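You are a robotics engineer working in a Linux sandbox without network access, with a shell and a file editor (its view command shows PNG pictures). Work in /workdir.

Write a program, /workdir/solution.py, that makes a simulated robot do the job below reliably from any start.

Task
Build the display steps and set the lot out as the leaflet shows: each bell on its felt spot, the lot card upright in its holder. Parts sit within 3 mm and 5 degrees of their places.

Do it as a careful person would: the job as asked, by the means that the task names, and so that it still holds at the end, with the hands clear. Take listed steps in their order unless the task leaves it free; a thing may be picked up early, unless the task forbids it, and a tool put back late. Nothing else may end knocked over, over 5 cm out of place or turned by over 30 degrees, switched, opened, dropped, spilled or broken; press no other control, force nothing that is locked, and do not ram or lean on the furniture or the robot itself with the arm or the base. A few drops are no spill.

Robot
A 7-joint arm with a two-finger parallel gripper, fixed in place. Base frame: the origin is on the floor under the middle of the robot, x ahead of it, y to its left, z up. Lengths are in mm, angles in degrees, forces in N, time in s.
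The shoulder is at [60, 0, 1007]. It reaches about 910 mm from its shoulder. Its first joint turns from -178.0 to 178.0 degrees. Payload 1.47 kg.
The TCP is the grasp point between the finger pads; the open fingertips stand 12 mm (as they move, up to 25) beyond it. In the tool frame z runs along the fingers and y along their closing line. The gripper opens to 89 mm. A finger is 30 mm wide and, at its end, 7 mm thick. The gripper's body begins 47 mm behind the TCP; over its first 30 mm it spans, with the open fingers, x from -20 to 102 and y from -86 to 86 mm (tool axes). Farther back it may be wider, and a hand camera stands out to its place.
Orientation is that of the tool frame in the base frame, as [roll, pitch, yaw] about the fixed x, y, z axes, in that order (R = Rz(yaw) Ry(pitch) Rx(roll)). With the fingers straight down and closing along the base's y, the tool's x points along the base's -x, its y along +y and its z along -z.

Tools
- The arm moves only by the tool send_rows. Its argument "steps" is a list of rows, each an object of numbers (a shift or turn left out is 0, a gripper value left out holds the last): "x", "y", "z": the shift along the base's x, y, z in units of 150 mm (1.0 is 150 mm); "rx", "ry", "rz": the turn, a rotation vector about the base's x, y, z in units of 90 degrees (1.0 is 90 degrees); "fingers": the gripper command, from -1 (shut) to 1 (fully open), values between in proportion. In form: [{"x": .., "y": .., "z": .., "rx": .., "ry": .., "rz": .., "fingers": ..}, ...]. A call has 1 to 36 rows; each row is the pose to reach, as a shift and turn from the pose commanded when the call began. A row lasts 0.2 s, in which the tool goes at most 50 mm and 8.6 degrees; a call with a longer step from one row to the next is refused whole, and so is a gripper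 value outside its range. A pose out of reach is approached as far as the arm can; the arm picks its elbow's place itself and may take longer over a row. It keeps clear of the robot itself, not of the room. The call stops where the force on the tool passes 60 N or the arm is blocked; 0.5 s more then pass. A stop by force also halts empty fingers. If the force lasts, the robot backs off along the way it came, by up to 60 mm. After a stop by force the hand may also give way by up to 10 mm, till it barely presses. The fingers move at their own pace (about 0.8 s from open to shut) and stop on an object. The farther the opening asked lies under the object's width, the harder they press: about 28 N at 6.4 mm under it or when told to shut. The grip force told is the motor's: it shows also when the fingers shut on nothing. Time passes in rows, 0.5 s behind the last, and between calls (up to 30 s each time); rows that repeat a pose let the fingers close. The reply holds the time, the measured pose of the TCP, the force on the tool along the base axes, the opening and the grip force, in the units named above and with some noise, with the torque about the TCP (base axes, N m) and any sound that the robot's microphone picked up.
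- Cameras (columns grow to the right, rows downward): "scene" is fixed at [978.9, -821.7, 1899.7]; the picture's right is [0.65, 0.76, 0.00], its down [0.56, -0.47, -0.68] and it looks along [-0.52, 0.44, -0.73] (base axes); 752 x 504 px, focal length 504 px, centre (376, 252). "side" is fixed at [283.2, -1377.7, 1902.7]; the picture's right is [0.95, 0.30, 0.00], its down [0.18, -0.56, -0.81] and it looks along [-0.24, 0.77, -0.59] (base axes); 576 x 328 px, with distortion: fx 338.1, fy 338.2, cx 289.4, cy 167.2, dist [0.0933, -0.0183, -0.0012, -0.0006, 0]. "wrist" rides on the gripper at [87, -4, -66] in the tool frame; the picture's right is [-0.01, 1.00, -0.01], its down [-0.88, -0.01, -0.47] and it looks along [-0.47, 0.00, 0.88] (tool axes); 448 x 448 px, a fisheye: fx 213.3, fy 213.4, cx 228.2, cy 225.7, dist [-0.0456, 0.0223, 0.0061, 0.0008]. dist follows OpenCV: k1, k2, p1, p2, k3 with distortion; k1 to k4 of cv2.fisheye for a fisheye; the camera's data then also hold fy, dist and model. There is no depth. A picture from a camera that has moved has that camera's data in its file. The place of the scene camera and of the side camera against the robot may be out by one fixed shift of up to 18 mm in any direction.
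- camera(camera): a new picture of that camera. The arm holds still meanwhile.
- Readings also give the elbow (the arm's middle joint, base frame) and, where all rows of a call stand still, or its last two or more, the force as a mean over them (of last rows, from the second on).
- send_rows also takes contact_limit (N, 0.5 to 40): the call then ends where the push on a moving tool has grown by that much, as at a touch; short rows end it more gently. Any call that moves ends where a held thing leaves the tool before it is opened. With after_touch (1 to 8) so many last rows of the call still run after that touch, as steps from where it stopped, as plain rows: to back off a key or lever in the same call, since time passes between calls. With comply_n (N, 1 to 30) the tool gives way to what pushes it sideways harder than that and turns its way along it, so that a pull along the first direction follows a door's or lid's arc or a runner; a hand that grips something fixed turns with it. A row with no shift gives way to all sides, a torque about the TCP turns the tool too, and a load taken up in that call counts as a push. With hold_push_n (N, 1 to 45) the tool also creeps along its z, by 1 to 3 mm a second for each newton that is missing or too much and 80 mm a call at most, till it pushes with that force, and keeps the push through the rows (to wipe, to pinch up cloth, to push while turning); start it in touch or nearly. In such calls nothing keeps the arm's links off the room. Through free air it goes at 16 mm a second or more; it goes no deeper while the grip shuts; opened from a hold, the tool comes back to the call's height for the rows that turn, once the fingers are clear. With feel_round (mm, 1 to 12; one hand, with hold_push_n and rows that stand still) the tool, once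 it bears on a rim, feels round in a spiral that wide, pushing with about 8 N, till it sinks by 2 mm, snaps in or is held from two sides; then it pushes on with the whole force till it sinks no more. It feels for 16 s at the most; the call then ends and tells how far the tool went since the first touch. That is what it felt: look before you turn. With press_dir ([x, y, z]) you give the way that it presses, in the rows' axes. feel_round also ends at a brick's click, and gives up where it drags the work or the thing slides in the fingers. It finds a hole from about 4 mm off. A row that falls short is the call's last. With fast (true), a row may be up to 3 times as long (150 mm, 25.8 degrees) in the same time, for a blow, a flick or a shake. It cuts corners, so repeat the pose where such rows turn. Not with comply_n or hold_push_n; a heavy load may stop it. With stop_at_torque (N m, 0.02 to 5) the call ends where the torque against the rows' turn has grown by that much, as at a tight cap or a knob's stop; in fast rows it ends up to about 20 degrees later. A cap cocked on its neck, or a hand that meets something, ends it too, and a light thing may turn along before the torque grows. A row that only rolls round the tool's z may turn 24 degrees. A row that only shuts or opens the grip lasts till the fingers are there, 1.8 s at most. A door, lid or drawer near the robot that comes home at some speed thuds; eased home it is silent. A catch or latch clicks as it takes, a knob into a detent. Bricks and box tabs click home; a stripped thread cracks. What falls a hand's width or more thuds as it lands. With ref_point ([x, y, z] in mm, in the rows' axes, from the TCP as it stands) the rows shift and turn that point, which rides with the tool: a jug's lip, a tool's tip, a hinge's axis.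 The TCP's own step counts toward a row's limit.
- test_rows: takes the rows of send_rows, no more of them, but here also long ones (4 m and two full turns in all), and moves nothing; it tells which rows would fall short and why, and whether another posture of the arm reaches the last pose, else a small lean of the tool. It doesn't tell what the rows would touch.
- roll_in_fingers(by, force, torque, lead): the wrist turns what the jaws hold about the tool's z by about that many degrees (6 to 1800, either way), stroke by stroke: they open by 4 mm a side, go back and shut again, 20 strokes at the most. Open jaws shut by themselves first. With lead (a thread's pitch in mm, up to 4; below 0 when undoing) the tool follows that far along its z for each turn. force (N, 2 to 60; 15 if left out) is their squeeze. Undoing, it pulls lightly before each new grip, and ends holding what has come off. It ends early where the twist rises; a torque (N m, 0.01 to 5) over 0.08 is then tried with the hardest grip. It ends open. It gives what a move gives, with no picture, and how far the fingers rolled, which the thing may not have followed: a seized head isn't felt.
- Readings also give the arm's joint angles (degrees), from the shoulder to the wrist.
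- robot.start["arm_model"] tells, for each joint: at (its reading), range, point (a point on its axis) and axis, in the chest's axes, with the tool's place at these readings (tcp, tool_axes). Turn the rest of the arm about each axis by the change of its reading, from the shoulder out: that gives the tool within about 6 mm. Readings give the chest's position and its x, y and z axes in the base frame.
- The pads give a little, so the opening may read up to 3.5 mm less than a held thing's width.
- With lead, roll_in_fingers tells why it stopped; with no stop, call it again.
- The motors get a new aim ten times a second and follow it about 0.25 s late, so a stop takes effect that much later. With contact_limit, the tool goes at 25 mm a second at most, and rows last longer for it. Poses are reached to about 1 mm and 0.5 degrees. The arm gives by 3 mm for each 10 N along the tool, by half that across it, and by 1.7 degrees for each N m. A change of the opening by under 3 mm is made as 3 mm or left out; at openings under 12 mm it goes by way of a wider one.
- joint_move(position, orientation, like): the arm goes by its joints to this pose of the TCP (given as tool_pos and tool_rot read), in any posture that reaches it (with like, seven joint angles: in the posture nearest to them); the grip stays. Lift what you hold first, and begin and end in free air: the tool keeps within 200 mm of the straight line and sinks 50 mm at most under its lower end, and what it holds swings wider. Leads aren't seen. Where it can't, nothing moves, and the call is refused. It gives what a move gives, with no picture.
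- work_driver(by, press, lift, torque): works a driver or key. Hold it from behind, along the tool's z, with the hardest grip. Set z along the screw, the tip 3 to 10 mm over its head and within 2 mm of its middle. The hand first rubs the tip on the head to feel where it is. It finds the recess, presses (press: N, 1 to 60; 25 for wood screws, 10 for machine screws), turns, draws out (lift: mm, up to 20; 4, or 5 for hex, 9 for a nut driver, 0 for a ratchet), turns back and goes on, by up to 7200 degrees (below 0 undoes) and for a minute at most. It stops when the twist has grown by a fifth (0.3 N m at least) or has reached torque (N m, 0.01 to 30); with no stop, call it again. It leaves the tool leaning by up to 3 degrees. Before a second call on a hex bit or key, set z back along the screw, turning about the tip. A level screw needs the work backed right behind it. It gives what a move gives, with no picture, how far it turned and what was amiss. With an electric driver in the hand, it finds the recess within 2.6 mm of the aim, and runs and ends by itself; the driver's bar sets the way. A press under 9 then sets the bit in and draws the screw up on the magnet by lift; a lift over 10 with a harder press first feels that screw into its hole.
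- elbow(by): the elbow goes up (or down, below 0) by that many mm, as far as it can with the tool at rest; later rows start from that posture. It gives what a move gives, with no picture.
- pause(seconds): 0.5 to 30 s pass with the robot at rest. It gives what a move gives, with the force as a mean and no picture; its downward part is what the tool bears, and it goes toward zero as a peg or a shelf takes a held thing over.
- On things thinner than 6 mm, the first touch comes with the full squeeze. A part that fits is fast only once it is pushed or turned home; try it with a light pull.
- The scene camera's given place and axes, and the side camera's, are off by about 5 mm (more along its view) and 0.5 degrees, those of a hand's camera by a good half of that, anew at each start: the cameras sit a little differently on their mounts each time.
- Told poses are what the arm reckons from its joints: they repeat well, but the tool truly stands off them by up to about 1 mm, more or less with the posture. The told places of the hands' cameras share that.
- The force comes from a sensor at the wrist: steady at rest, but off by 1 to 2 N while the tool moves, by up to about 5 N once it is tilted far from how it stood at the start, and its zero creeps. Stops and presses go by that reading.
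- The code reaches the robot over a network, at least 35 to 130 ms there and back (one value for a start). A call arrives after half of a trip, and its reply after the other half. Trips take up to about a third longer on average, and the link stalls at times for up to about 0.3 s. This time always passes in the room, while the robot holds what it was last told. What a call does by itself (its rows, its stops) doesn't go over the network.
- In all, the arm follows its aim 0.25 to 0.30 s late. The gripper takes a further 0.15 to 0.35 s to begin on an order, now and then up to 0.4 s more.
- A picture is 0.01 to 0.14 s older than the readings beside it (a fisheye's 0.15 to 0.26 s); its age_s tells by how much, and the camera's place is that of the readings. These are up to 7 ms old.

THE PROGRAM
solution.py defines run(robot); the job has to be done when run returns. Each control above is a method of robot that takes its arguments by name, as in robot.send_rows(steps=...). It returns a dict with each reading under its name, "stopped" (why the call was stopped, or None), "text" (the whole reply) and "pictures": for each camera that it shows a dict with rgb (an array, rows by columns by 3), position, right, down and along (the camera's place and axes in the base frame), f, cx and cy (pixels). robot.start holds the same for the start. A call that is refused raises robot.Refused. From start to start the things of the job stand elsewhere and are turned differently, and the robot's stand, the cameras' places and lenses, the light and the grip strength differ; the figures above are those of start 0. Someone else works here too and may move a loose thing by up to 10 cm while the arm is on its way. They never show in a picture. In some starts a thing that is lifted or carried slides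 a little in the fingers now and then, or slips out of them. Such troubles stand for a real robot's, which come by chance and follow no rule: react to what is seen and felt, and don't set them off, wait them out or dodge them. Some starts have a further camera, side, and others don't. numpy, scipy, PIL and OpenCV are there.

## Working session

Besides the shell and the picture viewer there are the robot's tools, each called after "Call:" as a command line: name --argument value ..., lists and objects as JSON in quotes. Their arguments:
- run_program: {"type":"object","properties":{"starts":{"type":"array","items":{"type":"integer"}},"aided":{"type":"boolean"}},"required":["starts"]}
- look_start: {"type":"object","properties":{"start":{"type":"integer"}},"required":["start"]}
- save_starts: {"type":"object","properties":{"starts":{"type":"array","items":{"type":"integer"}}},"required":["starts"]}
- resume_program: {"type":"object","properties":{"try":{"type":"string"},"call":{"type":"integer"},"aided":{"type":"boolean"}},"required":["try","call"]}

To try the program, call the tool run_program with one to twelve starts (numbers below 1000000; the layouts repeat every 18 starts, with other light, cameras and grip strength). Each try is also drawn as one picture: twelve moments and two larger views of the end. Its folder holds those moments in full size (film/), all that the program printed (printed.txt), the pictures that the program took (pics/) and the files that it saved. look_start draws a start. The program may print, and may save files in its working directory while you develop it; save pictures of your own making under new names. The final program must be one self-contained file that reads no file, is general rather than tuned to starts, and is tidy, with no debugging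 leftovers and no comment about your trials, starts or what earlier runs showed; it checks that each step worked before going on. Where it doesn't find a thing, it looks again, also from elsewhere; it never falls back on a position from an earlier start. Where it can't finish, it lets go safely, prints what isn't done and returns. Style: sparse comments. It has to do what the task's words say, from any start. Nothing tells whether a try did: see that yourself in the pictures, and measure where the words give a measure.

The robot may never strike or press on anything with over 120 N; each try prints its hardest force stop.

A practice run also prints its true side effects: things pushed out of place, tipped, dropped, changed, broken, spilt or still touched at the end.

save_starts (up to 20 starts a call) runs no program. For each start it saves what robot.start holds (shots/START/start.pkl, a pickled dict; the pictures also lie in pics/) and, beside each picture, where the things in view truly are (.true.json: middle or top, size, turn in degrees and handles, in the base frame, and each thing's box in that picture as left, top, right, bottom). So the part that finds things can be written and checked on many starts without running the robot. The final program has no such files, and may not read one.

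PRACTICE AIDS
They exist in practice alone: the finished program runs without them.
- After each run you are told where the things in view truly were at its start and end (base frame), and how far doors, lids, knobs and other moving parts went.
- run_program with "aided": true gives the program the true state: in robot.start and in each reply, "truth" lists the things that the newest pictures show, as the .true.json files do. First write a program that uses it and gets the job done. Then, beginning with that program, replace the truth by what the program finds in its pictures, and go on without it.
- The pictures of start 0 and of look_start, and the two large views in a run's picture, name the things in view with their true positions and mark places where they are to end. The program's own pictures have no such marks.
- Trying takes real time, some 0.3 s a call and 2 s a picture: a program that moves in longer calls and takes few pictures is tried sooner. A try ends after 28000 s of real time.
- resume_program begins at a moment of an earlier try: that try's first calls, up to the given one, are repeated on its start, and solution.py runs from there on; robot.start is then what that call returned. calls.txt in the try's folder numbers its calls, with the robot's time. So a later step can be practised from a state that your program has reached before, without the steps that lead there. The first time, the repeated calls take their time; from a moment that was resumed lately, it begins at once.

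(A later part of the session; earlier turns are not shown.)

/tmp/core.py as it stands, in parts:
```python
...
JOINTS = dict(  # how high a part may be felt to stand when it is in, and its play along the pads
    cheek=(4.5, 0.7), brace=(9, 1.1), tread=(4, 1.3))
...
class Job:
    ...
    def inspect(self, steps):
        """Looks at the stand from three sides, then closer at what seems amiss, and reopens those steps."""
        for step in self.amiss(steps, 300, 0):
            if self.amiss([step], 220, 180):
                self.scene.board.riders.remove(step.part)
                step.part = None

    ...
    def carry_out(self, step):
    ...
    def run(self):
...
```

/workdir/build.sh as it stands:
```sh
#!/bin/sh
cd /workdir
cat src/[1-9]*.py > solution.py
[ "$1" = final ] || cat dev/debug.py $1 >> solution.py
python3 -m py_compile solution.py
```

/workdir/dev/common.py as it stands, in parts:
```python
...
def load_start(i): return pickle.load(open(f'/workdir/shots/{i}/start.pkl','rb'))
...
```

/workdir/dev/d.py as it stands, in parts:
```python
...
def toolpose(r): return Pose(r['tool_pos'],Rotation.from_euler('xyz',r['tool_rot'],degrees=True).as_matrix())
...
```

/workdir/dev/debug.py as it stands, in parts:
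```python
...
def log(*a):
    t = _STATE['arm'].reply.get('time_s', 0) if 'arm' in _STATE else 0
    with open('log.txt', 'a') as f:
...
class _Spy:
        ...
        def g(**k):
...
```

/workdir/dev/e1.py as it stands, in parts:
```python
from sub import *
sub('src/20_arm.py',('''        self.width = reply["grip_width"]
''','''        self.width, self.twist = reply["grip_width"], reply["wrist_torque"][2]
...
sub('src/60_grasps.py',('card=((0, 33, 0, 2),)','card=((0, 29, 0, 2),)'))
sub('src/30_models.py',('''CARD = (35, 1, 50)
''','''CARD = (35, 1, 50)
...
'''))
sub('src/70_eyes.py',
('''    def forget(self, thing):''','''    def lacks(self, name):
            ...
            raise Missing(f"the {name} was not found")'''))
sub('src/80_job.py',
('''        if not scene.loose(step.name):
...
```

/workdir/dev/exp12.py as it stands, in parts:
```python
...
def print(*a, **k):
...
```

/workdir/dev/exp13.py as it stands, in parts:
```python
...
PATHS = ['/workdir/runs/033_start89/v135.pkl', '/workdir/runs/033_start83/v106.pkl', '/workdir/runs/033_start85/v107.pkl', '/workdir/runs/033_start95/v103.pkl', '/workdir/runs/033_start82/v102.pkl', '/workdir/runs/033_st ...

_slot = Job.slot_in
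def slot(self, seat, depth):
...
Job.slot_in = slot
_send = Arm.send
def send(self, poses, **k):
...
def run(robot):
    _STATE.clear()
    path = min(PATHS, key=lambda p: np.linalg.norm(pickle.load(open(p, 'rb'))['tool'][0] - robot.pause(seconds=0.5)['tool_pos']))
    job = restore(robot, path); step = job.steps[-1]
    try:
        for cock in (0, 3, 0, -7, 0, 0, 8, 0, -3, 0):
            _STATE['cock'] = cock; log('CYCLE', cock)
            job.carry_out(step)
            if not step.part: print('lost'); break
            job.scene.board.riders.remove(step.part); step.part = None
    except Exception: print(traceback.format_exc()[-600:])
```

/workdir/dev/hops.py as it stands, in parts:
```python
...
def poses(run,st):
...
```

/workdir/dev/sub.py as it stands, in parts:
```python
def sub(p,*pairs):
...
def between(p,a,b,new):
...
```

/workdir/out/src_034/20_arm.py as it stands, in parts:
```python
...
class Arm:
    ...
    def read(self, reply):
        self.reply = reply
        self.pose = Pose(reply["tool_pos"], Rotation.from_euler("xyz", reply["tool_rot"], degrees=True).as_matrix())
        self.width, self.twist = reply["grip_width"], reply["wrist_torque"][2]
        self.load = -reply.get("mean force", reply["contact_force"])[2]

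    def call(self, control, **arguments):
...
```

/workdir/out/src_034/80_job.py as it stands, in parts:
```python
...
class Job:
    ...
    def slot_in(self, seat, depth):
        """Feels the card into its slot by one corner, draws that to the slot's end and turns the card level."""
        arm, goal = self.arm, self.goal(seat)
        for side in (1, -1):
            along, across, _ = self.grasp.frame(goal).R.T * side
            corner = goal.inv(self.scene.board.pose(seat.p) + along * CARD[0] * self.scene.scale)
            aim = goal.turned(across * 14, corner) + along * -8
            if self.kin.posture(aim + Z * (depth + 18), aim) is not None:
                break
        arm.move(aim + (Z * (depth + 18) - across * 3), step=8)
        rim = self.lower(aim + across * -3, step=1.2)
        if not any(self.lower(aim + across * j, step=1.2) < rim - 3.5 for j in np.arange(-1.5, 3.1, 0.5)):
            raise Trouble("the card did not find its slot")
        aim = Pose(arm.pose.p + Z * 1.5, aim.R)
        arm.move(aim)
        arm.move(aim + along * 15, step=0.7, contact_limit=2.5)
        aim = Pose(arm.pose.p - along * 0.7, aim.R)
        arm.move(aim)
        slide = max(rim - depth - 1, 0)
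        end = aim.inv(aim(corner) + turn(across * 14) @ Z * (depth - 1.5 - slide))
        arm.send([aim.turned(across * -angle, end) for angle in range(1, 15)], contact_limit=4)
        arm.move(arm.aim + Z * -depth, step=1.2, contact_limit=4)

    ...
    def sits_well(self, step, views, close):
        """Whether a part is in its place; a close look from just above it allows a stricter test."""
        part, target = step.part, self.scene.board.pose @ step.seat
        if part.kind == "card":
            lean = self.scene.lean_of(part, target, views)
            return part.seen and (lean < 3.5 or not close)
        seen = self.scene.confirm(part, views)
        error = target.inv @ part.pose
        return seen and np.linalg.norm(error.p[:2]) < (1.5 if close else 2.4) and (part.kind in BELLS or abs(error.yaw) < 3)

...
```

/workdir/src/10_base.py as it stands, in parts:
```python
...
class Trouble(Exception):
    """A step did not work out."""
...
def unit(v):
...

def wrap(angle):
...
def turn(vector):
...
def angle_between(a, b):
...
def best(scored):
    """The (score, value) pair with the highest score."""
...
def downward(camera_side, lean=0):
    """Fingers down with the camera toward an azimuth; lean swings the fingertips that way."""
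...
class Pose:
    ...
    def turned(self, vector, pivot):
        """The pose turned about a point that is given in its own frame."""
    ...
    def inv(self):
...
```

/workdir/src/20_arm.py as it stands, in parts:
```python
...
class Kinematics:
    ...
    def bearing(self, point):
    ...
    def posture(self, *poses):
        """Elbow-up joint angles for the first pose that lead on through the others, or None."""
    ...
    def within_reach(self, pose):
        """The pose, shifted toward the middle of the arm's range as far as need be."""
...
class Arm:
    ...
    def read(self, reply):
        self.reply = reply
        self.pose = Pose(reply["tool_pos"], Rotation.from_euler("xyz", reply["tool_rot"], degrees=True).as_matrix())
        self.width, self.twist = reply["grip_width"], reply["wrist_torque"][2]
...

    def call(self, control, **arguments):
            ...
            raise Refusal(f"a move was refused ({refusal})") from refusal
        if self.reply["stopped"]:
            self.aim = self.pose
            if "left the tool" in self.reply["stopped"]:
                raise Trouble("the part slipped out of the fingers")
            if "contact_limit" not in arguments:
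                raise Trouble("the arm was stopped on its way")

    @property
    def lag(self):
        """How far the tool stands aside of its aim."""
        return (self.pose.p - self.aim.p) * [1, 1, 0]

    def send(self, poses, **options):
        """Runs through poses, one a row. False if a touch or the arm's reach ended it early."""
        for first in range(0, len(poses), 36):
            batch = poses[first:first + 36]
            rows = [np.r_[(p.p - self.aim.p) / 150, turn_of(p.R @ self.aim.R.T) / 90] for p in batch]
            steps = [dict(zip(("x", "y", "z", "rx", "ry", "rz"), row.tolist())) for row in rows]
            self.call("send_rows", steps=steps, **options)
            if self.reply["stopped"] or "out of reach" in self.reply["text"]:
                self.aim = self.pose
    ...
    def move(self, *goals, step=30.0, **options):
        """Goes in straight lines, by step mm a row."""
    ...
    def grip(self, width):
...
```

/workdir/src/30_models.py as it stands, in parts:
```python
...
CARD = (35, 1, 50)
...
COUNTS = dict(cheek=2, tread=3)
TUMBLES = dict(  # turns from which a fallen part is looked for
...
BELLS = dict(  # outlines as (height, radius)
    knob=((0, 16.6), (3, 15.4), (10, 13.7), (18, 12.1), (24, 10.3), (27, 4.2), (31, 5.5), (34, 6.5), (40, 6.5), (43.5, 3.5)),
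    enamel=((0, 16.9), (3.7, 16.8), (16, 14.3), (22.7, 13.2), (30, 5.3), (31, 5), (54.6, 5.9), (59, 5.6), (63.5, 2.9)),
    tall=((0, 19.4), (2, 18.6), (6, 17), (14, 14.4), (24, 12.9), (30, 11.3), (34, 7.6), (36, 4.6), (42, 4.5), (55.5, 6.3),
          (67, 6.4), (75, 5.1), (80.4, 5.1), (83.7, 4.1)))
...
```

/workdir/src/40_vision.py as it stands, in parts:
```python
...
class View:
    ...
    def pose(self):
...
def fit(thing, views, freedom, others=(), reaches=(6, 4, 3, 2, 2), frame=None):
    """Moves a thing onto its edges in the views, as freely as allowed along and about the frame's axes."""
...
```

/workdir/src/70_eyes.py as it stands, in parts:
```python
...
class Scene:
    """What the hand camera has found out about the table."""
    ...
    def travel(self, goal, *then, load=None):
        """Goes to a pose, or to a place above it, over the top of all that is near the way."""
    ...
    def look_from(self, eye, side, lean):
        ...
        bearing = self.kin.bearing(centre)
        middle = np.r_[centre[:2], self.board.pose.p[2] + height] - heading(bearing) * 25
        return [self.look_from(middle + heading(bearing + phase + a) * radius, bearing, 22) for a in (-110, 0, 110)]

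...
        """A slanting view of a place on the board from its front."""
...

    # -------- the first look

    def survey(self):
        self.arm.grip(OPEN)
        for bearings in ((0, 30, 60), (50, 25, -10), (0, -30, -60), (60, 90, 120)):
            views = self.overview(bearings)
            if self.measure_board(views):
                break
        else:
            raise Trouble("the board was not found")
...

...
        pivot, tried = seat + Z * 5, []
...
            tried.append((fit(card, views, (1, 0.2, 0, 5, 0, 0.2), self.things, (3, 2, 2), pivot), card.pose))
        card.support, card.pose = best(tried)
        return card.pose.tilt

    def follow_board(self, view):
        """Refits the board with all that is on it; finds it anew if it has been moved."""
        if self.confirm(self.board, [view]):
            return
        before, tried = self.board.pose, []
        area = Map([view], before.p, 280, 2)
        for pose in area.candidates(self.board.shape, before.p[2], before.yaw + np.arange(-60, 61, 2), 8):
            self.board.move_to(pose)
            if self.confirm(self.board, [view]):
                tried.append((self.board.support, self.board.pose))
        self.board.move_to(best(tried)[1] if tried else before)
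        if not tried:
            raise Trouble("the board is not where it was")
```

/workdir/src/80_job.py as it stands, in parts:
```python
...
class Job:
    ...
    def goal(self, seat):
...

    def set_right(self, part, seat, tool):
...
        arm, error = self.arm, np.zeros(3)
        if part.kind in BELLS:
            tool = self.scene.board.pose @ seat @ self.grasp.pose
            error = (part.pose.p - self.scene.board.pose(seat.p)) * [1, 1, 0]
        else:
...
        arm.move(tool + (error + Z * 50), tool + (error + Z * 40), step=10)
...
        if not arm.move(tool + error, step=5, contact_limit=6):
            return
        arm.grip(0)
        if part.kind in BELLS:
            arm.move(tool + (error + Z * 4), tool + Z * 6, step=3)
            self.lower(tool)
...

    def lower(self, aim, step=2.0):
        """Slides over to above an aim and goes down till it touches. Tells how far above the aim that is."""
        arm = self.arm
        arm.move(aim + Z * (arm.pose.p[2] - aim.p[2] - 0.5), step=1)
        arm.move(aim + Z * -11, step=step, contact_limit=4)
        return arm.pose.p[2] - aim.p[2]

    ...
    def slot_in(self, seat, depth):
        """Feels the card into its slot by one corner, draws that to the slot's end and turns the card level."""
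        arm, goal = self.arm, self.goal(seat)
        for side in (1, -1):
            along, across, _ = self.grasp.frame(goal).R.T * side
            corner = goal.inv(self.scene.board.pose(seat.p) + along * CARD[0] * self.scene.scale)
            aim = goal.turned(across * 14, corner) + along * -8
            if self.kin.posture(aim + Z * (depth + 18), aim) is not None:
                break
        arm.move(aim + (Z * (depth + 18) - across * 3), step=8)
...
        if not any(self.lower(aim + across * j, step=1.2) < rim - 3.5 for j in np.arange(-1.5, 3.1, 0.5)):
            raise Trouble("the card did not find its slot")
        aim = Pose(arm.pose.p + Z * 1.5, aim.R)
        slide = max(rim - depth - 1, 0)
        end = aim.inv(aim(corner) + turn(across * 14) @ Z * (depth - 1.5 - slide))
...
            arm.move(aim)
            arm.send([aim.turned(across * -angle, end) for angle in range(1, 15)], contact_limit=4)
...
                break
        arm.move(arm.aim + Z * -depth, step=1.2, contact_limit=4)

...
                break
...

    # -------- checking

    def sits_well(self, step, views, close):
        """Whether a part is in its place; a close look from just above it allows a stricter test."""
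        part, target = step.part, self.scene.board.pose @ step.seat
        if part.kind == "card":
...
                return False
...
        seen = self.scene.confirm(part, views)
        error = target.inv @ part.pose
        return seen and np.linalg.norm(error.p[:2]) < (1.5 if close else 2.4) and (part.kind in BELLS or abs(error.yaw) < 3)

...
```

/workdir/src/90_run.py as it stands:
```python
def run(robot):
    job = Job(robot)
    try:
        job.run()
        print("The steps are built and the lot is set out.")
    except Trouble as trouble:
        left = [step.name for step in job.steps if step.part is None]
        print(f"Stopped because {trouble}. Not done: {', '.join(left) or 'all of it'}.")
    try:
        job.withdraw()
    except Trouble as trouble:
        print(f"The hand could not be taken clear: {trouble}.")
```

View /workdir/out/b.png

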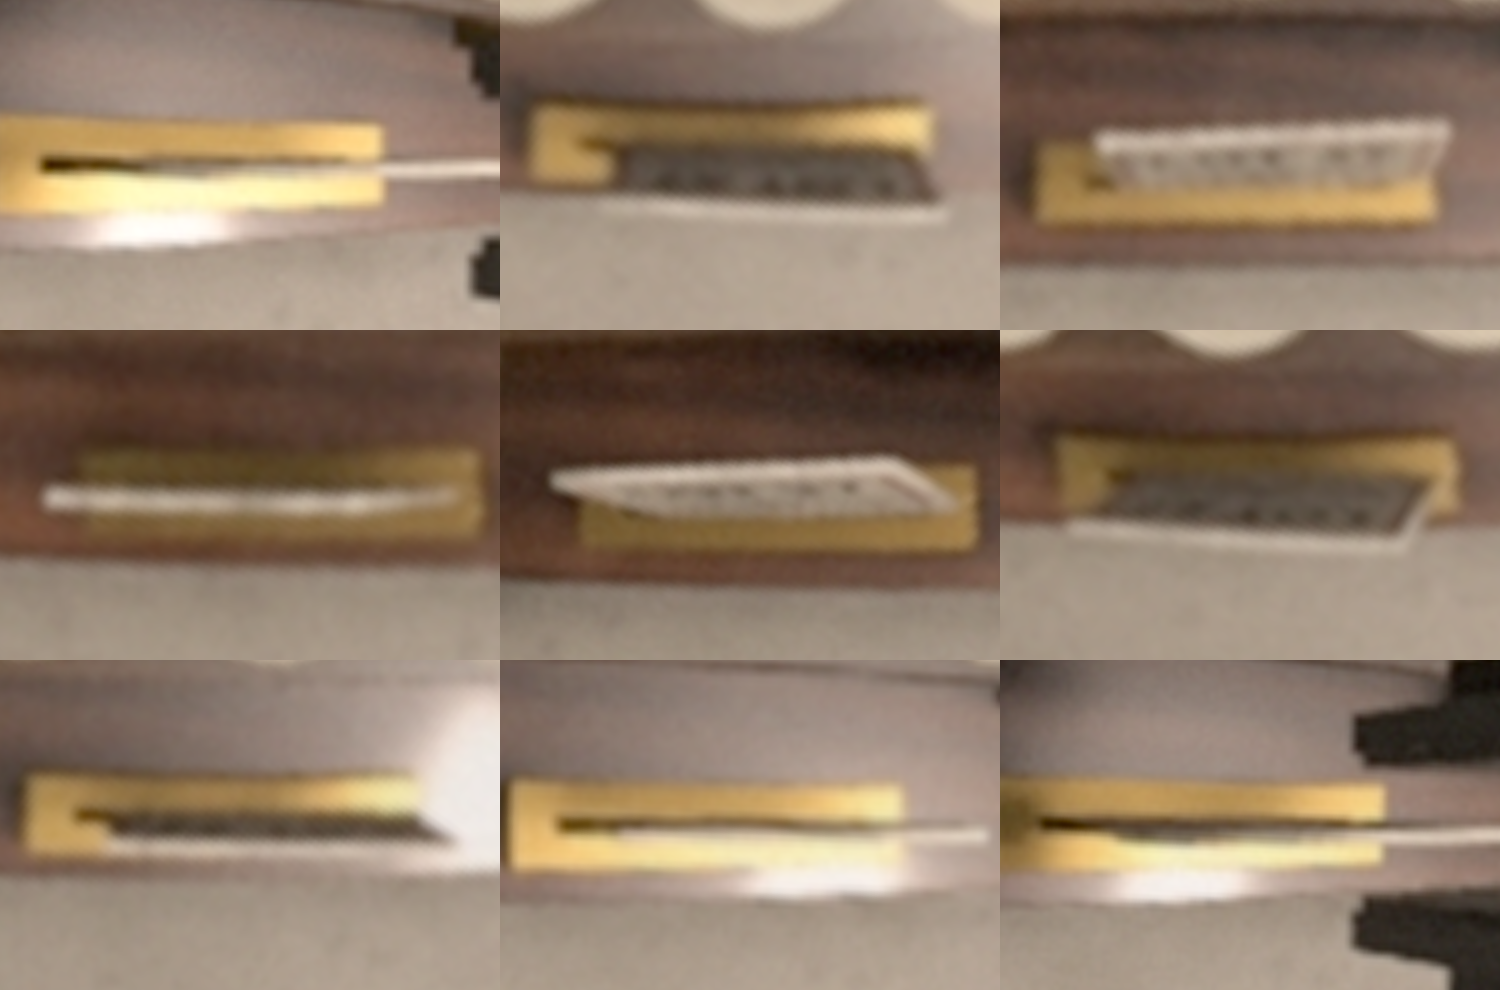

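```bash
cd /workdir && cp out/src_034/*.py src/ && cd dev && python3 - <<'E'
from sub import *
sub('src/20_arm.py',("""        self.load = -reply.get("mean force", reply["contact_force"])[2]
""","""        self.force = np.array(reply.get("mean force", reply["contact_force"]))
        self.load = -self.force[2]
"""))
sub('src/30_models.py',("""COUNTS = dict(""","""COCKED = [  # the card with one corner in the slot and the other on the holder
    Pose((side * shift, 0, 4.8), turn(Y * -side * 8)) for side in (1, -1) for shift in (1, 3, 5, 7, 9, 11)]
COUNTS = dict("""))
between('src/80_job.py',"        rim = self.lower(aim + across * -3, step=1.2)\n","    # -------- checking",'''        tare, rim = arm.force, self.lower(aim + across * -3, step=1.2)
        if not any(self.lower(aim + across * j, step=1.2) < rim - 3.5 for j in np.arange(-1.5, 3.1, 0.5)):
            raise Trouble("the card did not find its slot")
        aim = Pose(arm.pose.p + Z * 1.5, aim.R)
        slide = max(rim - depth - 1, 0)
        end = aim.inv(aim(corner) + turn(across * 14) @ Z * (depth - 1.5 - slide))
        for length, gap in ((15, 0.4), (9, 0), (6, -0.4)):
            aim = self.draw_along(aim, along * length, tare) + along * -gap
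            arm.move(aim)
            arm.send([aim.turned(across * -angle, end) for angle in range(1, 15)], contact_limit=4)
            if angle_between(arm.pose.R[:, 2], goal.R[:, 2]) < 3:  # else its other corner has met the holder
                break
        arm.move(arm.aim + Z * -depth, step=1.2, contact_limit=4)

    def draw_along(self, aim, way, tare):
        """Eases the card off the walls of its slot and draws it to the slot's end. Tells where the tool got to."""
        arm, across = self.arm, np.cross(Z, unit(way))
        for _ in range(5):
            arm.move(aim, step=1.5)
            push = (arm.force - tare) @ across
            if abs(push) < 0.7:
                break
            aim += across * np.copysign(0.4, push)
        arm.move(aim + way, step=0.7, contact_limit=3)
        return Pose(arm.pose.p, aim.R)

''')
between('src/80_job.py',"    def set_right(","    def lower(",'''    def set_right(self, part, seat, tool):
        """Grips a part again: a bell is shifted onto its felt; the card is set upright and drawn off the holder's top."""
        arm, error = self.arm, np.zeros(3)
        if part.kind in BELLS:
            tool = self.scene.board.pose @ seat @ self.grasp.pose
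            error = (part.pose.p - self.scene.board.pose(seat.p)) * [1, 1, 0]
        else:
            self.scene.travel(tool + Z * 50, tool)
        arm.move(tool + (error + Z * 50), tool + (error + Z * 40), step=10)
        tool, tare = tool + -arm.lag, arm.force
        if not arm.move(tool + error, step=5, contact_limit=6):
            return
        arm.grip(0)
        if part.kind in BELLS:
            arm.move(tool + (error + Z * 4), tool + Z * 6, step=3)
            self.lower(tool)
        elif abs(part.slope) > 4:
            self.draw_along(tool + Z, self.scene.board.pose.R[:, 0] * np.copysign(13, -part.slope), tare)

''')
sub('src/80_job.py',("""            lean = self.scene.lean_of(part, target, views)
            return part.seen and (lean < 3.5 or not close)
""","""            if close and self.scene.lean_of(part, target, views) > 3.5:
                return False
            self.scene.lean_of(part, target, [self.scene.face(target)], COCKED)
            return part.seen and abs(part.slope) < 4
"""))
sub('src/30_models.py',("""    @property
    def fallen(self):""","""    @property
    def slope(self):
        return 90 - angle_between(self.pose.R[:, 0], Z)

    @property
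    def fallen(self):"""))
between('src/70_eyes.py',"    def lean_of(","    def follow_board",'''    def lean_of(self, card, seat, views, faults=()):
        """Fits the card as it may lean in its slot, seated or in one of the faulty poses."""
        pivot, tried = seat + Z * 5, []
        for lean, fault in itertools.product((-6, -3, 0, 3, 6), (Pose(), *faults)):
            card.pose = pivot @ Pose(R=turn(X * lean)) @ fault @ pivot.inv @ seat
            tried.append((fit(card, views, (1, 0.2, 0, 5, 0, 0.2), self.things, (3, 2, 2), pivot), card.pose))
        card.support, card.pose = best(tried)
        return card.pose.tilt

''')
sub('src/70_eyes.py',("""    # -------- the first look
""","""    def face(self, seat):
        \"\"\"A slanting view of a place on the board from its front.\"\"\"
        return self.look_from(seat((0, -100, 175)), seat.yaw - 90, 0)

    # -------- the first look
"""))
E
cat > c42.py <<'E'
from d import *
for st in range(18):
    s0=load_start(st); kin=Kinematics(s0); cam=toolpose(s0).inv(s0['pictures']['wrist']['position'])
    T=json.load(open(f'/workdir/shots/{st}/pics/000_scene.true.json')); T=T if isinstance(T,list) else T.get('things',T)
    B=[x for x in T if x['name']=='display board'][0]; seat=Pose(np.array(B['centre'])+Z*3,turn(Z*B['yaw']))@Pose((0,-91,0))
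    R=downward(seat.yaw-90,0); g=Pose(seat((0,-100,175))-R@cam,R); h=kin.within_reach(g); u=kin.within_reach(h+Z*150)
    print(st,'twist %d'%wrap(seat.yaw-90-kin.bearing(seat.p)),'shift %d'%np.linalg.norm(h.p-g.p),kin.posture(u,h) is not None,end=' | ')
print(kin.limits[6])
for a in range(0,360,10):
    seat=Pose((540,230,760),turn(Z*a))@Pose((0,-91,0)); R=downward(seat.yaw-90,0); g=Pose(seat((0,-100,175))-R@cam,R)
    try: h=kin.within_reach(g); u=kin.within_reach(h+Z*150); print('%d:%d%s'%(wrap(seat.yaw-90-kin.bearing(seat.p)),np.linalg.norm(h.p-g.p),'' if kin.posture(u,h) is not None else 'X'),end=' ')
    except Trouble: print('%d:FAIL'%wrap(seat.yaw-90-kin.bearing(seat.p)),end=' ')
E
sed -i '1a import json' c42.py; python3 c42.py
```

```text
0 twist 86 shift 0 True | 1 twist -165 shift 0 False | 2 twist 47 shift 0 True | 3 twist 121 shift 0 True | 4 twist -42 shift 0 True | 5 twist 2 shift 0 True | 6 twist -112 shift 0 True | 7 twist -76 shift 0 True | 8 twist -63 shift 0 True | 9 twist -51 shift 0 True | 10 twist 79 shift 0 True | 11 twist -151 shift 0 True | 12 twist 109 shift 0 True | 13 twist 86 shift 0 True | 14 twist 12 shift 0 True | 15 twist -26 shift 0 True | 16 twist 96 shift 0 True | 17 twist 29 shift 0 True | [-175.  175.]
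-106:0 -95:0 -85:0 -76:0 -66:0 -57:0 -48:0 -39:0 -30:0 -21:0 -13:0 -4:0 3:0 12:0 20:0 29:0 38:0 47:0 56:0 65:0 74:0 84:0 94:0 104:0 115:0 126:0 137:0 149:0 161:0 173:71X -174:119X -162:0 -150:0 -139:0 -127:0 -116:0 
```

```bash
cd /workdir/dev && python3 - <<'E'
from sub import *
sub('src/70_eyes.py',("""        return self.look_from(seat((0, -100, 175)), seat.yaw - 90, 0)
""","""        bearing = self.kin.bearing(seat.p)
        return self.look_from(seat((0, -100, 175)), bearing + np.clip(wrap(seat.yaw - 90 - bearing), -145, 145), 0)
"""))
s=open('exp13.py').read()
s=s[:s.index('_slot = Job.slot_in')]+'''
_draw = Job.draw_along
def draw(self, aim, way, tare):
    cock = _STATE.get('cock'); p = aim.p
    if cock: way = unit(way) * (cock if np.linalg.norm(way) > 14 else 0.5)
    r = _draw(self, aim, way, tare)
    log('DRAW', float((r.p - p) @ unit(way)), 'across', float((r.p - p) @ np.cross(Z, unit(way))), 'stopped' * bool(self.arm.reply['stopped'])); return r
Job.draw_along = draw
_slot = Job.slot_in
def slot(self, seat, depth):
    arm = self.arm
    for cock in PLAN_:
        _STATE['cock'] = cock; log('CYCLE', cock)
        _slot(self, seat, depth); log('END', float(arm.pose.p[2] - self.goal(seat).p[2]))
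        if cock: break
        goal = self.goal(seat); across = goal.R[:, 1]
        for k in range(12):
            if arm.move(Pose(np.r_[arm.aim.p[:2], goal.p[2] + depth + 20], goal.R), step=1.5, contact_limit=2): break
            arm.move(arm.aim + (across * np.copysign(0.5, arm.force @ across) - Z * 0.5))
        arm.move(goal + Z * (depth + 20))
    _STATE['cock'] = 0
Job.slot_in = slot
_lean = Scene.lean_of
def lean_of(self, card, seat, views, faults=()):
    if faults:
        _lean(self, card, seat, views); a = card.support; pivot = seat + Z * 5; r = []
        for lean, fault in itertools.product((-6, -3, 0, 3, 6), faults):
            card.pose = pivot @ Pose(R=turn(X * lean)) @ fault @ pivot.inv @ seat
            r.append(fit(card, views, (1, 0.2, 0, 5, 0, 0.2), self.things, (3, 2, 2), pivot))
        log('FRONT v%d level' % views[0].n, a, 'cocked', max(r))
    return _lean(self, card, seat, views, faults)
Scene.lean_of = lean_of
'''+s[s.index('_send = Arm.send'):s.index('    try:\n        for cock')]+'''    global PLAN_
    PLAN_ = [0] * 8 + [(0.5, 2.5, 4.5)[PATHS.index(path) % 3]]
    try:
        job.carry_out(step)
        job.inspect([s for s in job.steps if s.part and s.name not in JOINTS]); print([s.name for s in job.steps if not s.part])
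    except Exception: print(traceback.format_exc()[-600:])
'''
open('exp14.py','w').write(s)
E
cd .. && ./build.sh dev/exp14.py
```

```text
(no output)
```

Call:
resume_program --try "033_start89" --call 676

```text
start 89: the program ran to its end; ended at 1365 s after 325 calls; force stops 0; side effects: none; picture: runs/037_start89/film.png
truly, at the start (base frame, mm): display board middle [483.0, 278.0, 747.0], turned 158.0 degrees; stepped cheek middle [736.0, 116.0, 796.0], turned -135.0 degrees; stepped cheek middle [768.0, 148.0, 796.0], turned -135.0 degrees; slotted brace middle [360.0, 634.0, 763.0], turned 128.0 degrees; display tread middle [205.0, 520.0, 752.0], turned 128.0 degrees; display tread middle [260.0, 562.0, 752.0], turned 128.0 degrees; display tread middle [315.0, 605.0, 752.0], turned 128.0 degrees; brass knob bell middle [767.0, 33.0, 761.0], turned 109.0 degrees; nickel knob bell middle [641.0, 77.0, 761.0], turned -58.0 degrees; copper knob bell middle [641.0, -9.0, 761.0], turned 134.0 degrees; blue enamel bell middle [602.0, 29.0, 770.0], turned -71.0 degrees; red enamel bell middle [578.0, 91.0, 770.0], turned 151.0 degrees; green enamel bell middle [680.0, -49.0, 770.0], turned 39.0 degrees; tall nickel bell middle [703.0, 39.0, 780.0], turned -46.0 degrees; tall copper bell middle [608.0, 136.0, 780.0], turned -174.0 degrees; tall brass bell middle [694.0, 104.0, 780.0], turned 104.0 degrees
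truly, at the end (base frame, mm): display board middle [483.0, 278.0, 747.0], turned 158.0 degrees; stepped cheek middle [548.0, 228.0, 795.0], turned 158.0 degrees; stepped cheek middle [401.0, 288.0, 795.0], turned 158.0 degrees; slotted brace middle [449.0, 195.0, 816.0], turned -22.0 degrees; display tread middle [494.0, 307.0, 780.0], turned -23.0 degrees; display tread middle [474.0, 258.0, 812.0], turned -22.0 degrees; display tread middle [455.0, 209.0, 845.0], turned -22.0 degrees; brass knob bell middle [540.0, 286.0, 805.0], turned 176.0 degrees; nickel knob bell middle [495.0, 305.0, 805.0], turned 11.0 degrees; copper knob bell middle [450.0, 324.0, 805.0], turned -158.0 degrees; blue enamel bell middle [521.0, 241.0, 846.0], turned -4.0 degrees; red enamel bell middle [475.0, 256.0, 846.0], turned -112.0 degrees; green enamel bell middle [430.0, 275.0, 846.0], turned 106.0 degrees; tall nickel bell middle [498.0, 189.0, 889.0], turned -23.0 degrees; tall copper bell middle [457.0, 209.0, 889.0], turned -164.0 degrees; tall brass bell middle [409.0, 227.0, 889.0], turned 96.0 degrees
['nickel tall', 'copper tall']
```

```bash
cd /workdir; d=$(ls -d runs/* | tail -1); echo $d; grep "CYCLE\|TURN\|DRAW\|END\|FRONT\|sits. card\|PRINT\|TEXT\|STOPPED" $d/log.txt | cut -c8-100 | tr '\n' '|' | sed 's/c[0-9]* CYCLE/\n&/g'
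```

```text
runs/037_start89

c41 CYCLE 0|c50 DRAW 6.86 across 0.68 stopped|c52 TURN True 0.00|c53 END 0.40|
c55 CYCLE 0|c64 DRAW 7.37 across 0.24 stopped|c66 TURN True 0.36|c67 END 0.40|
c69 CYCLE 0|c82 DRAW 8.17 across 0.14 stopped|c84 TURN True 0.20|c85 END 0.30|
c93 CYCLE 0|c102 DRAW 4.92 across 0.41 stopped|c104 TURN False 3.70|c106 DRAW 3.81 across 0.66 stopped|c108 TURN True 0.22|c109 END 4.70|
c134 CYCLE 0|c145 DRAW 8.88 across 0.00 stopped|c147 TURN True 0.22|c148 END 0.60|
c152 CYCLE 0|c161 DRAW 8.44 across 0.79 stopped|c163 TURN True 0.28|c164 END 0.60|
c166 CYCLE 0|c175 DRAW 9.38 across 0.10 stopped|c177 TURN True 0.30|c178 END 0.90|
c186 CYCLE 0|c199 DRAW 9.89 across 0.96 stopped|c201 TURN True 0.20|c202 END 0.90|
c210 CYCLE 0.50|c221 DRAW 0.29 across 0.88 |c223 TURN False 9.80|c227 DRAW 1.05 across -0.27 |c229 TURN False 6.01|c231 DRAW 1.04 across 0.11 |c233 TURN False 10.01|c234 END 5.70|c245 FRONT v9 level 0.60 cocked 0.90|c245 sits1 card False 0.90 [-6.3 -0.   4.8] 8.71|c252 DRAW 6.26 across -0.21 stopped|c263 FRONT v11 level 0.89 cocked 0.46|c263 sits1 card True 0.89 [-0.5  0.3  0. ] 3.22|c284 FRONT v15 level 0.84 cocked 0.50|c284 sits3 card True 0.84 [-0.4 -0.1  0. ] 1.20|c316 PRINT ['nickel tall', 'copper tall']|
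```

```bash
cd /workdir/dev && python3 - <<'E'
s=open('exp14.py').read()
t='\n'+s[s.index('_draw = Job.draw_along'):s.index('_slot = Job.slot_in')]+'''_slot = Job.slot_in
def slot(self, seat, depth):
    _STATE['cock'] = float(np.random.default_rng(int(self.scene.board.pose.p[0] * 100)).uniform(0.5, 5.5)); log('CYCLE', _STATE['cock'])
    try: _slot(self, seat, depth)
    finally: _STATE['cock'] = 0
    log('END', float(self.arm.pose.p[2] - self.goal(seat).p[2]))
Job.slot_in = slot
'''+s[s.index('_lean = Scene.lean_of'):s.index('def run(robot)')]
open('exp15.py','w').write(t)
E
cd .. && ./build.sh dev/exp15.py
```

```text
(no output)
```

Call:
run_program --starts '[96,98,100,101,102,103,104,73]'

```text
start 96: the program ran to its end; ended at 928 s after 668 calls; force stops 0; side effects: none; picture: runs/038_start96/film.png
truly, at the start (base frame, mm): display board middle [373.0, 304.0, 745.0], turned 11.0 degrees; stepped cheek middle [672.0, 220.0, 794.0], turned -121.0 degrees; stepped cheek middle [695.0, 259.0, 794.0], turned -121.0 degrees; slotted brace middle [179.0, 654.0, 761.0], turned 147.0 degrees; display tread middle [70.0, 497.0, 750.0], turned 142.0 degrees; display tread middle [108.0, 555.0, 750.0], turned 147.0 degrees; display tread middle [141.0, 608.0, 750.0], turned 147.0 degrees; brass knob bell middle [517.0, 126.0, 759.0], turned -140.0 degrees; nickel knob bell middle [660.0, 39.0, 759.0], turned 3.0 degrees; copper knob bell middle [681.0, 95.0, 759.0], turned -119.0 degrees; blue enamel bell middle [560.0, 104.0, 768.0], turned 63.0 degrees; red enamel bell middle [587.0, 171.0, 768.0], turned -92.0 degrees; green enamel bell middle [729.0, 148.0, 768.0], turned -94.0 degrees; tall nickel bell middle [614.0, 68.0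, 778.0], turned 68.0 degrees; tall copper bell middle [637.0, 186.0, 778.0], turned -153.0 degrees; tall brass bell middle [558.0, 236.0, 778.0], turned -128.0 degrees
truly, at the end (base frame, mm): display board middle [373.0, 303.0, 745.0], turned 11.0 degrees; stepped cheek middle [292.0, 309.0, 792.0], turned 10.0 degrees; stepped cheek middle [447.0, 338.0, 792.0], turned 10.0 degrees; slotted brace middle [357.0, 390.0, 814.0], turned 11.0 degrees; display tread middle [379.0, 272.0, 778.0], turned 11.0 degrees; display tread middle [369.0, 324.0, 810.0], turned 11.0 degrees; display tread middle [360.0, 375.0, 842.0], turned 11.0 degrees; brass knob bell middle [331.0, 263.0, 803.0], turned 126.0 degrees; nickel knob bell middle [379.0, 273.0, 803.0], turned -76.0 degrees; copper knob bell middle [427.0, 281.0, 803.0], turned 147.0 degrees; blue enamel bell middle [321.0, 314.0, 844.0], turned -16.0 degrees; red enamel bell middle [369.0, 324.0, 844.0], turned 174.0 degrees; green enamel bell middle [416.0, 332.0, 844.0], turned 172.0 degrees; tall nickel bell middle [312.0, 366.0, 885.0], turned 124.0 degrees; tall copper bell middle [360.0, 375.0, 885.0], turned -127.0 degrees; tall brass bell middle [408.0, 385.0, 885.0], turned -122.0 degrees
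The steps are built and the lot is set out.

start 98: the program ran to its end; ended at 950 s after 676 calls; force stops 0; side effects: none; picture: runs/038_start98/film.png
truly, at the start (base frame, mm): display board middle [516.0, 159.0, 751.0], turned 36.0 degrees; stepped cheek middle [774.0, -37.0, 803.0], turned -127.0 degrees; stepped cheek middle [803.0, 1.0, 803.0], turned 53.0 degrees; slotted brace middle [447.0, 517.0, 768.0], turned 133.0 degrees; display tread middle [296.0, 381.0, 756.0], turned 133.0 degrees; display tread middle [349.0, 432.0, 756.0], turned 136.0 degrees; display tread middle [415.0, 471.0, 756.0], turned 138.0 degrees; brass knob bell middle [654.0, -79.0, 766.0], turned -17.0 degrees; nickel knob bell middle [694.0, -175.0, 766.0], turned -154.0 degrees; copper knob bell middle [754.0, -169.0, 766.0], turned -77.0 degrees; blue enamel bell middle [621.0, -116.0, 775.0], turned -19.0 degrees; red enamel bell middle [802.0, -178.0, 775.0], turned -11.0 degrees; green enamel bell middle [657.0, -144.0, 775.0], turned -53.0 degrees; tall nickel bell middle [669.0, -12.0, 786.0], turned -137.0 degrees; tall copper bell middle [752.0, -225.0, 786.0], turned 55.0 degrees; tall brass bell middle [753.0, -89.0, 786.0], turned -65.0 degrees
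truly, at the end (base frame, mm): display board middle [516.0, 159.0, 751.0], turned 36.0 degrees; stepped cheek middle [435.0, 128.0, 801.0], turned 36.0 degrees; stepped cheek middle [571.0, 226.0, 801.0], turned 36.0 degrees; slotted brace middle [461.0, 235.0, 824.0], turned 36.0 degrees; display tread middle [536.0, 132.0, 786.0], turned 36.0 degrees; display tread middle [503.0, 177.0, 820.0], turned 36.0 degrees; display tread middle [470.0, 223.0, 854.0], turned 36.0 degrees; brass knob bell middle [494.0, 102.0, 813.0], turned -56.0 degrees; nickel knob bell middle [536.0, 132.0, 813.0], turned 167.0 degrees; copper knob bell middle [577.0, 163.0, 813.0], turned -116.0 degrees; blue enamel bell middle [461.0, 147.0, 856.0], turned -43.0 degrees; red enamel bell middle [503.0, 177.0, 856.0], turned 133.0 degrees; green enamel bell middle [545.0, 207.0, 856.0], turned -93.0 degrees; tall nickel bell middle [428.0, 192.0, 900.0], turned -116.0 degrees; tall copper bell middle [470.0, 222.0, 900.0], turned 105.0 degrees; tall brass bell middle [512.0, 253.0, 900.0], turned -29.0 degrees
The steps are built and the lot is set out.

start 100: the program ran to its end; ended at 934 s after 669 calls; force stops 0; side effects: none; picture: runs/038_start100/film.png
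truly, at the start (base frame, mm): display board middle [547.0, 83.0, 758.0], turned -170.0 degrees; stepped cheek middle [793.0, -125.0, 809.0], turned -153.0 degrees; stepped cheek middle [835.0, -103.0, 809.0], turned -153.0 degrees; slotted brace middle [513.0, 472.0, 775.0], turned 109.0 degrees; display tread middle [323.0, 411.0, 763.0], turned 109.0 degrees; display tread middle [387.0, 427.0, 763.0], turned 109.0 degrees; display tread middle [457.0, 453.0, 763.0], turned 110.0 degrees; brass knob bell middle [665.0, -218.0, 773.0], turned 124.0 degrees; nickel knob bell middle [715.0, -193.0, 773.0], turned -113.0 degrees; copper knob bell middle [639.0, -148.0, 773.0], turned 107.0 degrees; blue enamel bell middle [776.0, -222.0, 782.0], turned -94.0 degrees; red enamel bell middle [695.0, -121.0, 782.0], turned -134.0 degrees; green enamel bell middle [617.0, -88.0, 782.0], turned -90.0 degrees; tall nickel bell middle [709.0, -54.0, 792.0], turned 94.0 degrees; tall copper bell middle [759.0, -140.0, 792.0], turned -141.0 degrees; tall brass bell middle [699.0, -261.0, 792.0], turned -124.0 degrees
truly, at the end (base frame, mm): display board middle [548.0, 83.0, 758.0], turned -169.0 degrees; stepped cheek middle [633.0, 77.0, 807.0], turned -169.0 degrees; stepped cheek middle [471.0, 47.0, 807.0], turned -169.0 degrees; slotted brace middle [565.0, -7.0, 830.0], turned 11.0 degrees; display tread middle [543.0, 116.0, 793.0], turned 10.0 degrees; display tread middle [552.0, 62.0, 826.0], turned 11.0 degrees; display tread middle [562.0, 8.0, 859.0], turned 11.0 degrees; brass knob bell middle [592.0, 125.0, 819.0], turned -120.0 degrees; nickel knob bell middle [543.0, 115.0, 819.0], turned 2.0 degrees; copper knob bell middle [493.0, 106.0, 819.0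], turned -138.0 degrees; blue enamel bell middle [602.0, 72.0, 861.0], turned -158.0 degrees; red enamel bell middle [552.0, 62.0, 861.0], turned -19.0 degrees; green enamel bell middle [502.0, 51.0, 861.0], turned 68.0 degrees; tall nickel bell middle [612.0, 17.0, 905.0], turned 105.0 degrees; tall copper bell middle [563.0, 8.0, 905.0], turned -130.0 degrees; tall brass bell middle [512.0, -1.0, 905.0], turned -112.0 degrees
The steps are built and the lot is set out.

start 101: the program ran to its end; ended at 875 s after 661 calls; force stops 0; side effects: none; picture: runs/038_start101/film.png
truly, at the start (base frame, mm): display board middle [435.0, 352.0, 755.0], turned -23.0 degrees; stepped cheek middle [736.0, 273.0, 808.0], turned -123.0 degrees; stepped cheek middle [761.0, 313.0, 808.0], turned -123.0 degrees; slotted brace middle [241.0, 675.0, 773.0], turned 154.0 degrees; display tread middle [147.0, 495.0, 761.0], turned 157.0 degrees; display tread middle [179.0, 561.0, 761.0], turned 154.0 degrees; display tread middle [212.0, 627.0, 761.0], turned 154.0 degrees; brass knob bell middle [616.0, 154.0, 770.0], turned 133.0 degrees; nickel knob bell middle [687.0, 135.0, 770.0], turned 128.0 degrees; copper knob bell middle [620.0, 215.0, 770.0], turned -143.0 degrees; blue enamel bell middle [773.0, 194.0, 780.0], turned -139.0 degrees; red enamel bell middle [734.0, 83.0, 780.0], turned 61.0 degrees; green enamel bell middle [566.0, 184.0, 780.0], turned -154.0 degrees; tall nickel bell middle [632.0, 266.0, 790.0], turned 81.0 degrees; tall copper bell middle [701.0, 250.0, 790.0], turned 103.0 degrees; tall brass bell middle [713.0, 183.0, 790.0], turned 17.0 degrees
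truly, at the end (base frame, mm): display board middle [435.0, 352.0, 755.0], turned -23.0 degrees; stepped cheek middle [366.0, 405.0, 806.0], turned -23.0 degrees; stepped cheek middle [521.0, 341.0, 806.0], turned -23.0 degrees; slotted brace middle [471.0, 438.0, 829.0], turned -23.0 degrees; display tread middle [422.0, 321.0, 791.0], turned -22.0 degrees; display tread middle [443.0, 372.0, 825.0], turned -23.0 degrees; display tread middle [464.0, 424.0, 858.0], turned -22.0 degrees; brass knob bell middle [375.0, 341.0, 817.0], turned 6.0 degrees; nickel knob bell middle [422.0, 322.0, 817.0], turned 1.0 degrees; copper knob bell middle [470.0, 302.0, 817.0], turned 90.0 degrees; blue enamel bell middle [395.0, 393.0, 860.0], turned -102.0 degrees; red enamel bell middle [443.0, 373.0, 860.0], turned -52.0 degrees; green enamel bell middle [492.0, 353.0, 860.0], turned 78.0 degrees; tall nickel bell middle [416.0, 444.0, 905.0], turned 104.0 degrees; tall copper bell middle [464.0, 424.0, 905.0], turned 95.0 degrees; tall brass bell middle [512.0, 405.0, 905.0], turned 9.0 degrees
The steps are built and the lot is set out.

start 102: the program ran to its end; ended at 875 s after 675 calls; force stops 0; side effects: none; picture: runs/038_start102/film.png
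truly, at the start (base frame, mm): display board middle [435.0, 165.0, 761.0], turned -125.0 degrees; stepped cheek middle [687.0, -1.0, 812.0], turned -132.0 degrees; stepped cheek middle [718.0, 34.0, 812.0], turned -132.0 degrees; slotted brace middle [382.0, 506.0, 778.0], turned 108.0 degrees; display tread middle [195.0, 449.0, 767.0], turned -69.0 degrees; display tread middle [262.0, 471.0, 767.0], turned 108.0 degrees; display tread middle [338.0, 490.0, 767.0], turned 107.0 degrees; brass knob bell middle [667.0, -55.0, 776.0], turned 113.0 degrees; nickel knob bell middle [526.0, -71.0, 776.0], turned -158.0 degrees; copper knob bell middle [666.0, -169.0, 776.0], turned -22.0 degrees; blue enamel bell middle [558.0, -104.0, 785.0], turned -69.0 degrees; red enamel bell middle [579.0, -29.0, 785.0], turned 63.0 degrees; green enamel bell middle [725.0, -92.0, 785.0], turned -42.0 degrees; tall nickel bell middle [620.0, -150.0, 795.0], turned 166.0 degrees; tall copper bell middle [656.0, -104.0, 795.0], turned 112.0 degrees; tall brass bell middle [569.0, 27.0, 795.0], turned 145.0 degrees
truly, at the end (base frame, mm): display board middle [436.0, 164.0, 761.0], turned -125.0 degrees; stepped cheek middle [500.0, 219.0, 810.0], turned -125.0 degrees; stepped cheek middle [408.0, 86.0, 810.0], turned -125.0 degrees; slotted brace middle [511.0, 112.0, 832.0], turned 55.0 degrees; display tread middle [410.0, 183.0, 795.0], turned -125.0 degrees; display tread middle [454.0, 153.0, 828.0], turned 55.0 degrees; display tread middle [498.0, 122.0, 861.0], turned 55.0 degrees; brass knob bell middle [438.0, 225.0, 821.0], turned -102.0 degrees; nickel knob bell middle [410.0, 183.0, 821.0], turned 3.0 degrees; copper knob bell middle [381.0, 142.0, 821.0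], turned 138.0 degrees; blue enamel bell middle [482.0, 193.0, 863.0], turned 91.0 degrees; red enamel bell middle [454.0, 152.0, 863.0], turned -153.0 degrees; green enamel bell middle [426.0, 111.0, 863.0], turned 118.0 degrees; tall nickel bell middle [525.0, 163.0, 905.0], turned -169.0 degrees; tall copper bell middle [497.0, 123.0, 905.0], turned 152.0 degrees; tall brass bell middle [469.0, 80.0, 905.0], turned 170.0 degrees
The steps are built and the lot is set out.

start 103: the program ran to its end; ended at 890 s after 668 calls; force stops 0; side effects: none; picture: runs/038_start103/film.png
truly, at the start (base frame, mm): display board middle [532.0, 232.0, 758.0], turned -147.0 degrees; stepped cheek middle [783.0, 71.0, 809.0], turned -123.0 degrees; stepped cheek middle [809.0, 111.0, 809.0], turned -123.0 degrees; slotted brace middle [427.0, 616.0, 775.0], turned 127.0 degrees; display tread middle [265.0, 498.0, 763.0], turned 127.0 degrees; display tread middle [333.0, 533.0, 763.0], turned 127.0 degrees; display tread middle [384.0, 594.0, 763.0], turned 129.0 degrees; brass knob bell middle [637.0, -26.0, 773.0], turned -43.0 degrees; nickel knob bell middle [669.0, -58.0, 773.0], turned 22.0 degrees; copper knob bell middle [689.0, 27.0, 773.0], turned 38.0 degrees; blue enamel bell middle [728.0, -87.0, 782.0], turned -152.0 degrees; red enamel bell middle [784.0, -131.0, 782.0], turned 166.0 degrees; green enamel bell middle [773.0, -24.0, 782.0], turned -21.0 degrees; tall nickel bell middle [823.0, -27.0, 792.0], turned 163.0 degrees; tall copper bell middle [743.0, 43.0, 792.0], turned 86.0 degrees; tall brass bell middle [678.0, 82.0, 792.0], turned 10.0 degrees
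truly, at the end (base frame, mm): display board middle [530.0, 231.0, 758.0], turned -147.0 degrees; stepped cheek middle [611.0, 258.0, 807.0], turned -147.0 degrees; stepped cheek middle [473.0, 168.0, 807.0], turned -147.0 degrees; slotted brace middle [581.0, 153.0, 830.0], turned 33.0 degrees; display tread middle [512.0, 259.0, 793.0], turned 33.0 degrees; display tread middle [542.0, 213.0, 826.0], turned 33.0 degrees; display tread middle [572.0, 166.0, 860.0], turned 33.0 degrees; brass knob bell middle [555.0, 287.0, 819.0], turned 125.0 degrees; nickel knob bell middle [512.0, 258.0, 819.0], turned 144.0 degrees; copper knob bell middle [470.0, 231.0, 819.0], turned 161.0 degrees; blue enamel bell middle [585.0, 241.0, 861.0], turned -29.0 degrees; red enamel bell middle [542.0, 213.0, 861.0], turned 123.0 degrees; green enamel bell middle [499.0, 185.0, 861.0], turned 103.0 degrees; tall nickel bell middle [614.0, 194.0, 905.0], turned -179.0 degrees; tall copper bell middle [572.0, 166.0, 905.0], turned 104.0 degrees; tall brass bell middle [529.0, 139.0, 905.0], turned 27.0 degrees
The steps are built and the lot is set out.

start 104: the program ran to its end; ended at 1151 s after 873 calls; force stops 0; side effects: none; picture: runs/038_start104/film.png
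truly, at the start (base frame, mm): display board middle [483.0, 297.0, 743.0], turned 140.0 degrees; stepped cheek middle [735.0, 132.0, 794.0], turned -121.0 degrees; stepped cheek middle [759.0, 172.0, 794.0], turned -121.0 degrees; slotted brace middle [275.0, 589.0, 760.0], turned 147.0 degrees; display tread middle [172.0, 417.0, 748.0], turned -28.0 degrees; display tread middle [202.0, 485.0, 748.0], turned 147.0 degrees; display tread middle [241.0, 546.0, 748.0], turned 147.0 degrees; brass knob bell middle [732.0, 10.0, 757.0], turned -125.0 degrees; nickel knob bell middle [718.0, -50.0, 757.0], turned -104.0 degrees; copper knob bell middle [562.0, 49.0, 757.0], turned 46.0 degrees; blue enamel bell middle [682.0, -8.0, 767.0], turned 124.0 degrees; red enamel bell middle [645.0, 84.0, 767.0], turned -22.0 degrees; green enamel bell middle [621.0, 16.0, 767.0], turned 164.0 degrees; tall nickel bell middle [775.0, 36.0, 777.0], turned 52.0 degrees; tall copper bell middle [612.0, 126.0, 777.0], turned 128.0 degrees; tall brass bell middle [695.0, 62.0, 777.0], turned 130.0 degrees
truly, at the end (base frame, mm): display board middle [482.0, 297.0, 743.0], turned 140.0 degrees; stepped cheek middle [532.0, 228.0, 792.0], turned 141.0 degrees; stepped cheek middle [406.0, 332.0, 792.0], turned 140.0 degrees; slotted brace middle [424.0, 226.0, 815.0], turned -39.0 degrees; display tread middle [504.0, 323.0, 777.0], turned 141.0 degrees; display tread middle [468.0, 279.0, 811.0], turned -39.0 degrees; display tread middle [434.0, 237.0, 844.0], turned -40.0 degrees; brass knob bell middle [543.0, 290.0, 803.0], turned -74.0 degrees; nickel knob bell middle [503.0, 323.0, 803.0], turned -160.0 degrees; copper knob bell middle [464.0, 354.0, 803.0], turned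 97.0 degrees; blue enamel bell middle [507.0, 248.0, 846.0], turned 174.0 degrees; red enamel bell middle [468.0, 280.0, 846.0], turned 9.0 degrees; green enamel bell middle [429.0, 312.0, 846.0], turned -146.0 degrees; tall nickel bell middle [472.0, 206.0, 889.0], turned 73.0 degrees; tall copper bell middle [433.0, 238.0, 889.0], turned 104.0 degrees; tall brass bell middle [394.0, 270.0, 889.0], turned 120.0 degrees
Setting the red enamel: the part slipped out of the fingers.
Setting the nickel knob: the part slipped out of the fingers.
Setting the card: the part slipped out of the fingers.
Setting the card: the card was not found.
Setting the card: the card was not found.
Setting the card: the card was not found.
Stopped because not all of the lot could be set out. Not done: card.

start 73: the program ran to its end; ended at 942 s after 670 calls; force stops 0; side effects: none; picture: runs/038_start73/film.png
truly, at the start (base frame, mm): display board middle [581.0, 91.0, 758.0], turned -68.0 degrees; stepped cheek middle [784.0, -128.0, 808.0], turned -156.0 degrees; stepped cheek middle [825.0, -109.0, 808.0], turned -156.0 degrees; slotted brace middle [465.0, 473.0, 775.0], turned 136.0 degrees; display tread middle [336.0, 340.0, 763.0], turned 137.0 degrees; display tread middle [376.0, 387.0, 763.0], turned 136.0 degrees; display tread middle [425.0, 438.0, 763.0], turned 133.0 degrees; brass knob bell middle [711.0, -200.0, 772.0], turned 66.0 degrees; nickel knob bell middle [605.0, -97.0, 772.0], turned 69.0 degrees; copper knob bell middle [668.0, -227.0, 772.0], turned -33.0 degrees; blue enamel bell middle [731.0, -141.0, 781.0], turned 35.0 degrees; red enamel bell middle [626.0, -149.0, 781.0], turned 137.0 degrees; green enamel bell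 middle [667.0, -126.0, 781.0], turned -34.0 degrees; tall nickel bell middle [705.0, -43.0, 791.0], turned -51.0 degrees; tall copper bell middle [698.0, -263.0, 791.0], turned 54.0 degrees; tall brass bell middle [785.0, -245.0, 791.0], turned -123.0 degrees
truly, at the end (base frame, mm): display board middle [579.0, 92.0, 758.0], turned -68.0 degrees; stepped cheek middle [569.0, 174.0, 806.0], turned -68.0 degrees; stepped cheek middle [628.0, 25.0, 806.0], turned -68.0 degrees; slotted brace middle [663.0, 125.0, 828.0], turned -68.0 degrees; display tread middle [548.0, 80.0, 792.0], turned -69.0 degrees; display tread middle [598.0, 99.0, 824.0], turned -68.0 degrees; display tread middle [648.0, 119.0, 857.0], turned -69.0 degrees; brass knob bell middle [531.0, 126.0, 817.0], turned 103.0 degrees; nickel knob bell middle [549.0, 80.0, 817.0], turned -60.0 degrees; copper knob bell middle [567.0, 34.0, 817.0], turned -176.0 degrees; blue enamel bell middle [580.0, 145.0, 858.0], turned -78.0 degrees; red enamel bell middle [599.0, 100.0, 858.0], turned -21.0 degrees; green enamel bell middle [617.0, 54.0, 858.0], turned -177.0 degrees; tall nickel bell middle [630.0, 165.0, 901.0], turned 16.0 degrees; tall copper bell middle [648.0, 119.0, 901.0], turned 31.0 degrees; tall brass bell middle [666.0, 73.0, 901.0], turned -162.0 degrees
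The steps are built and the lot is set out.
```

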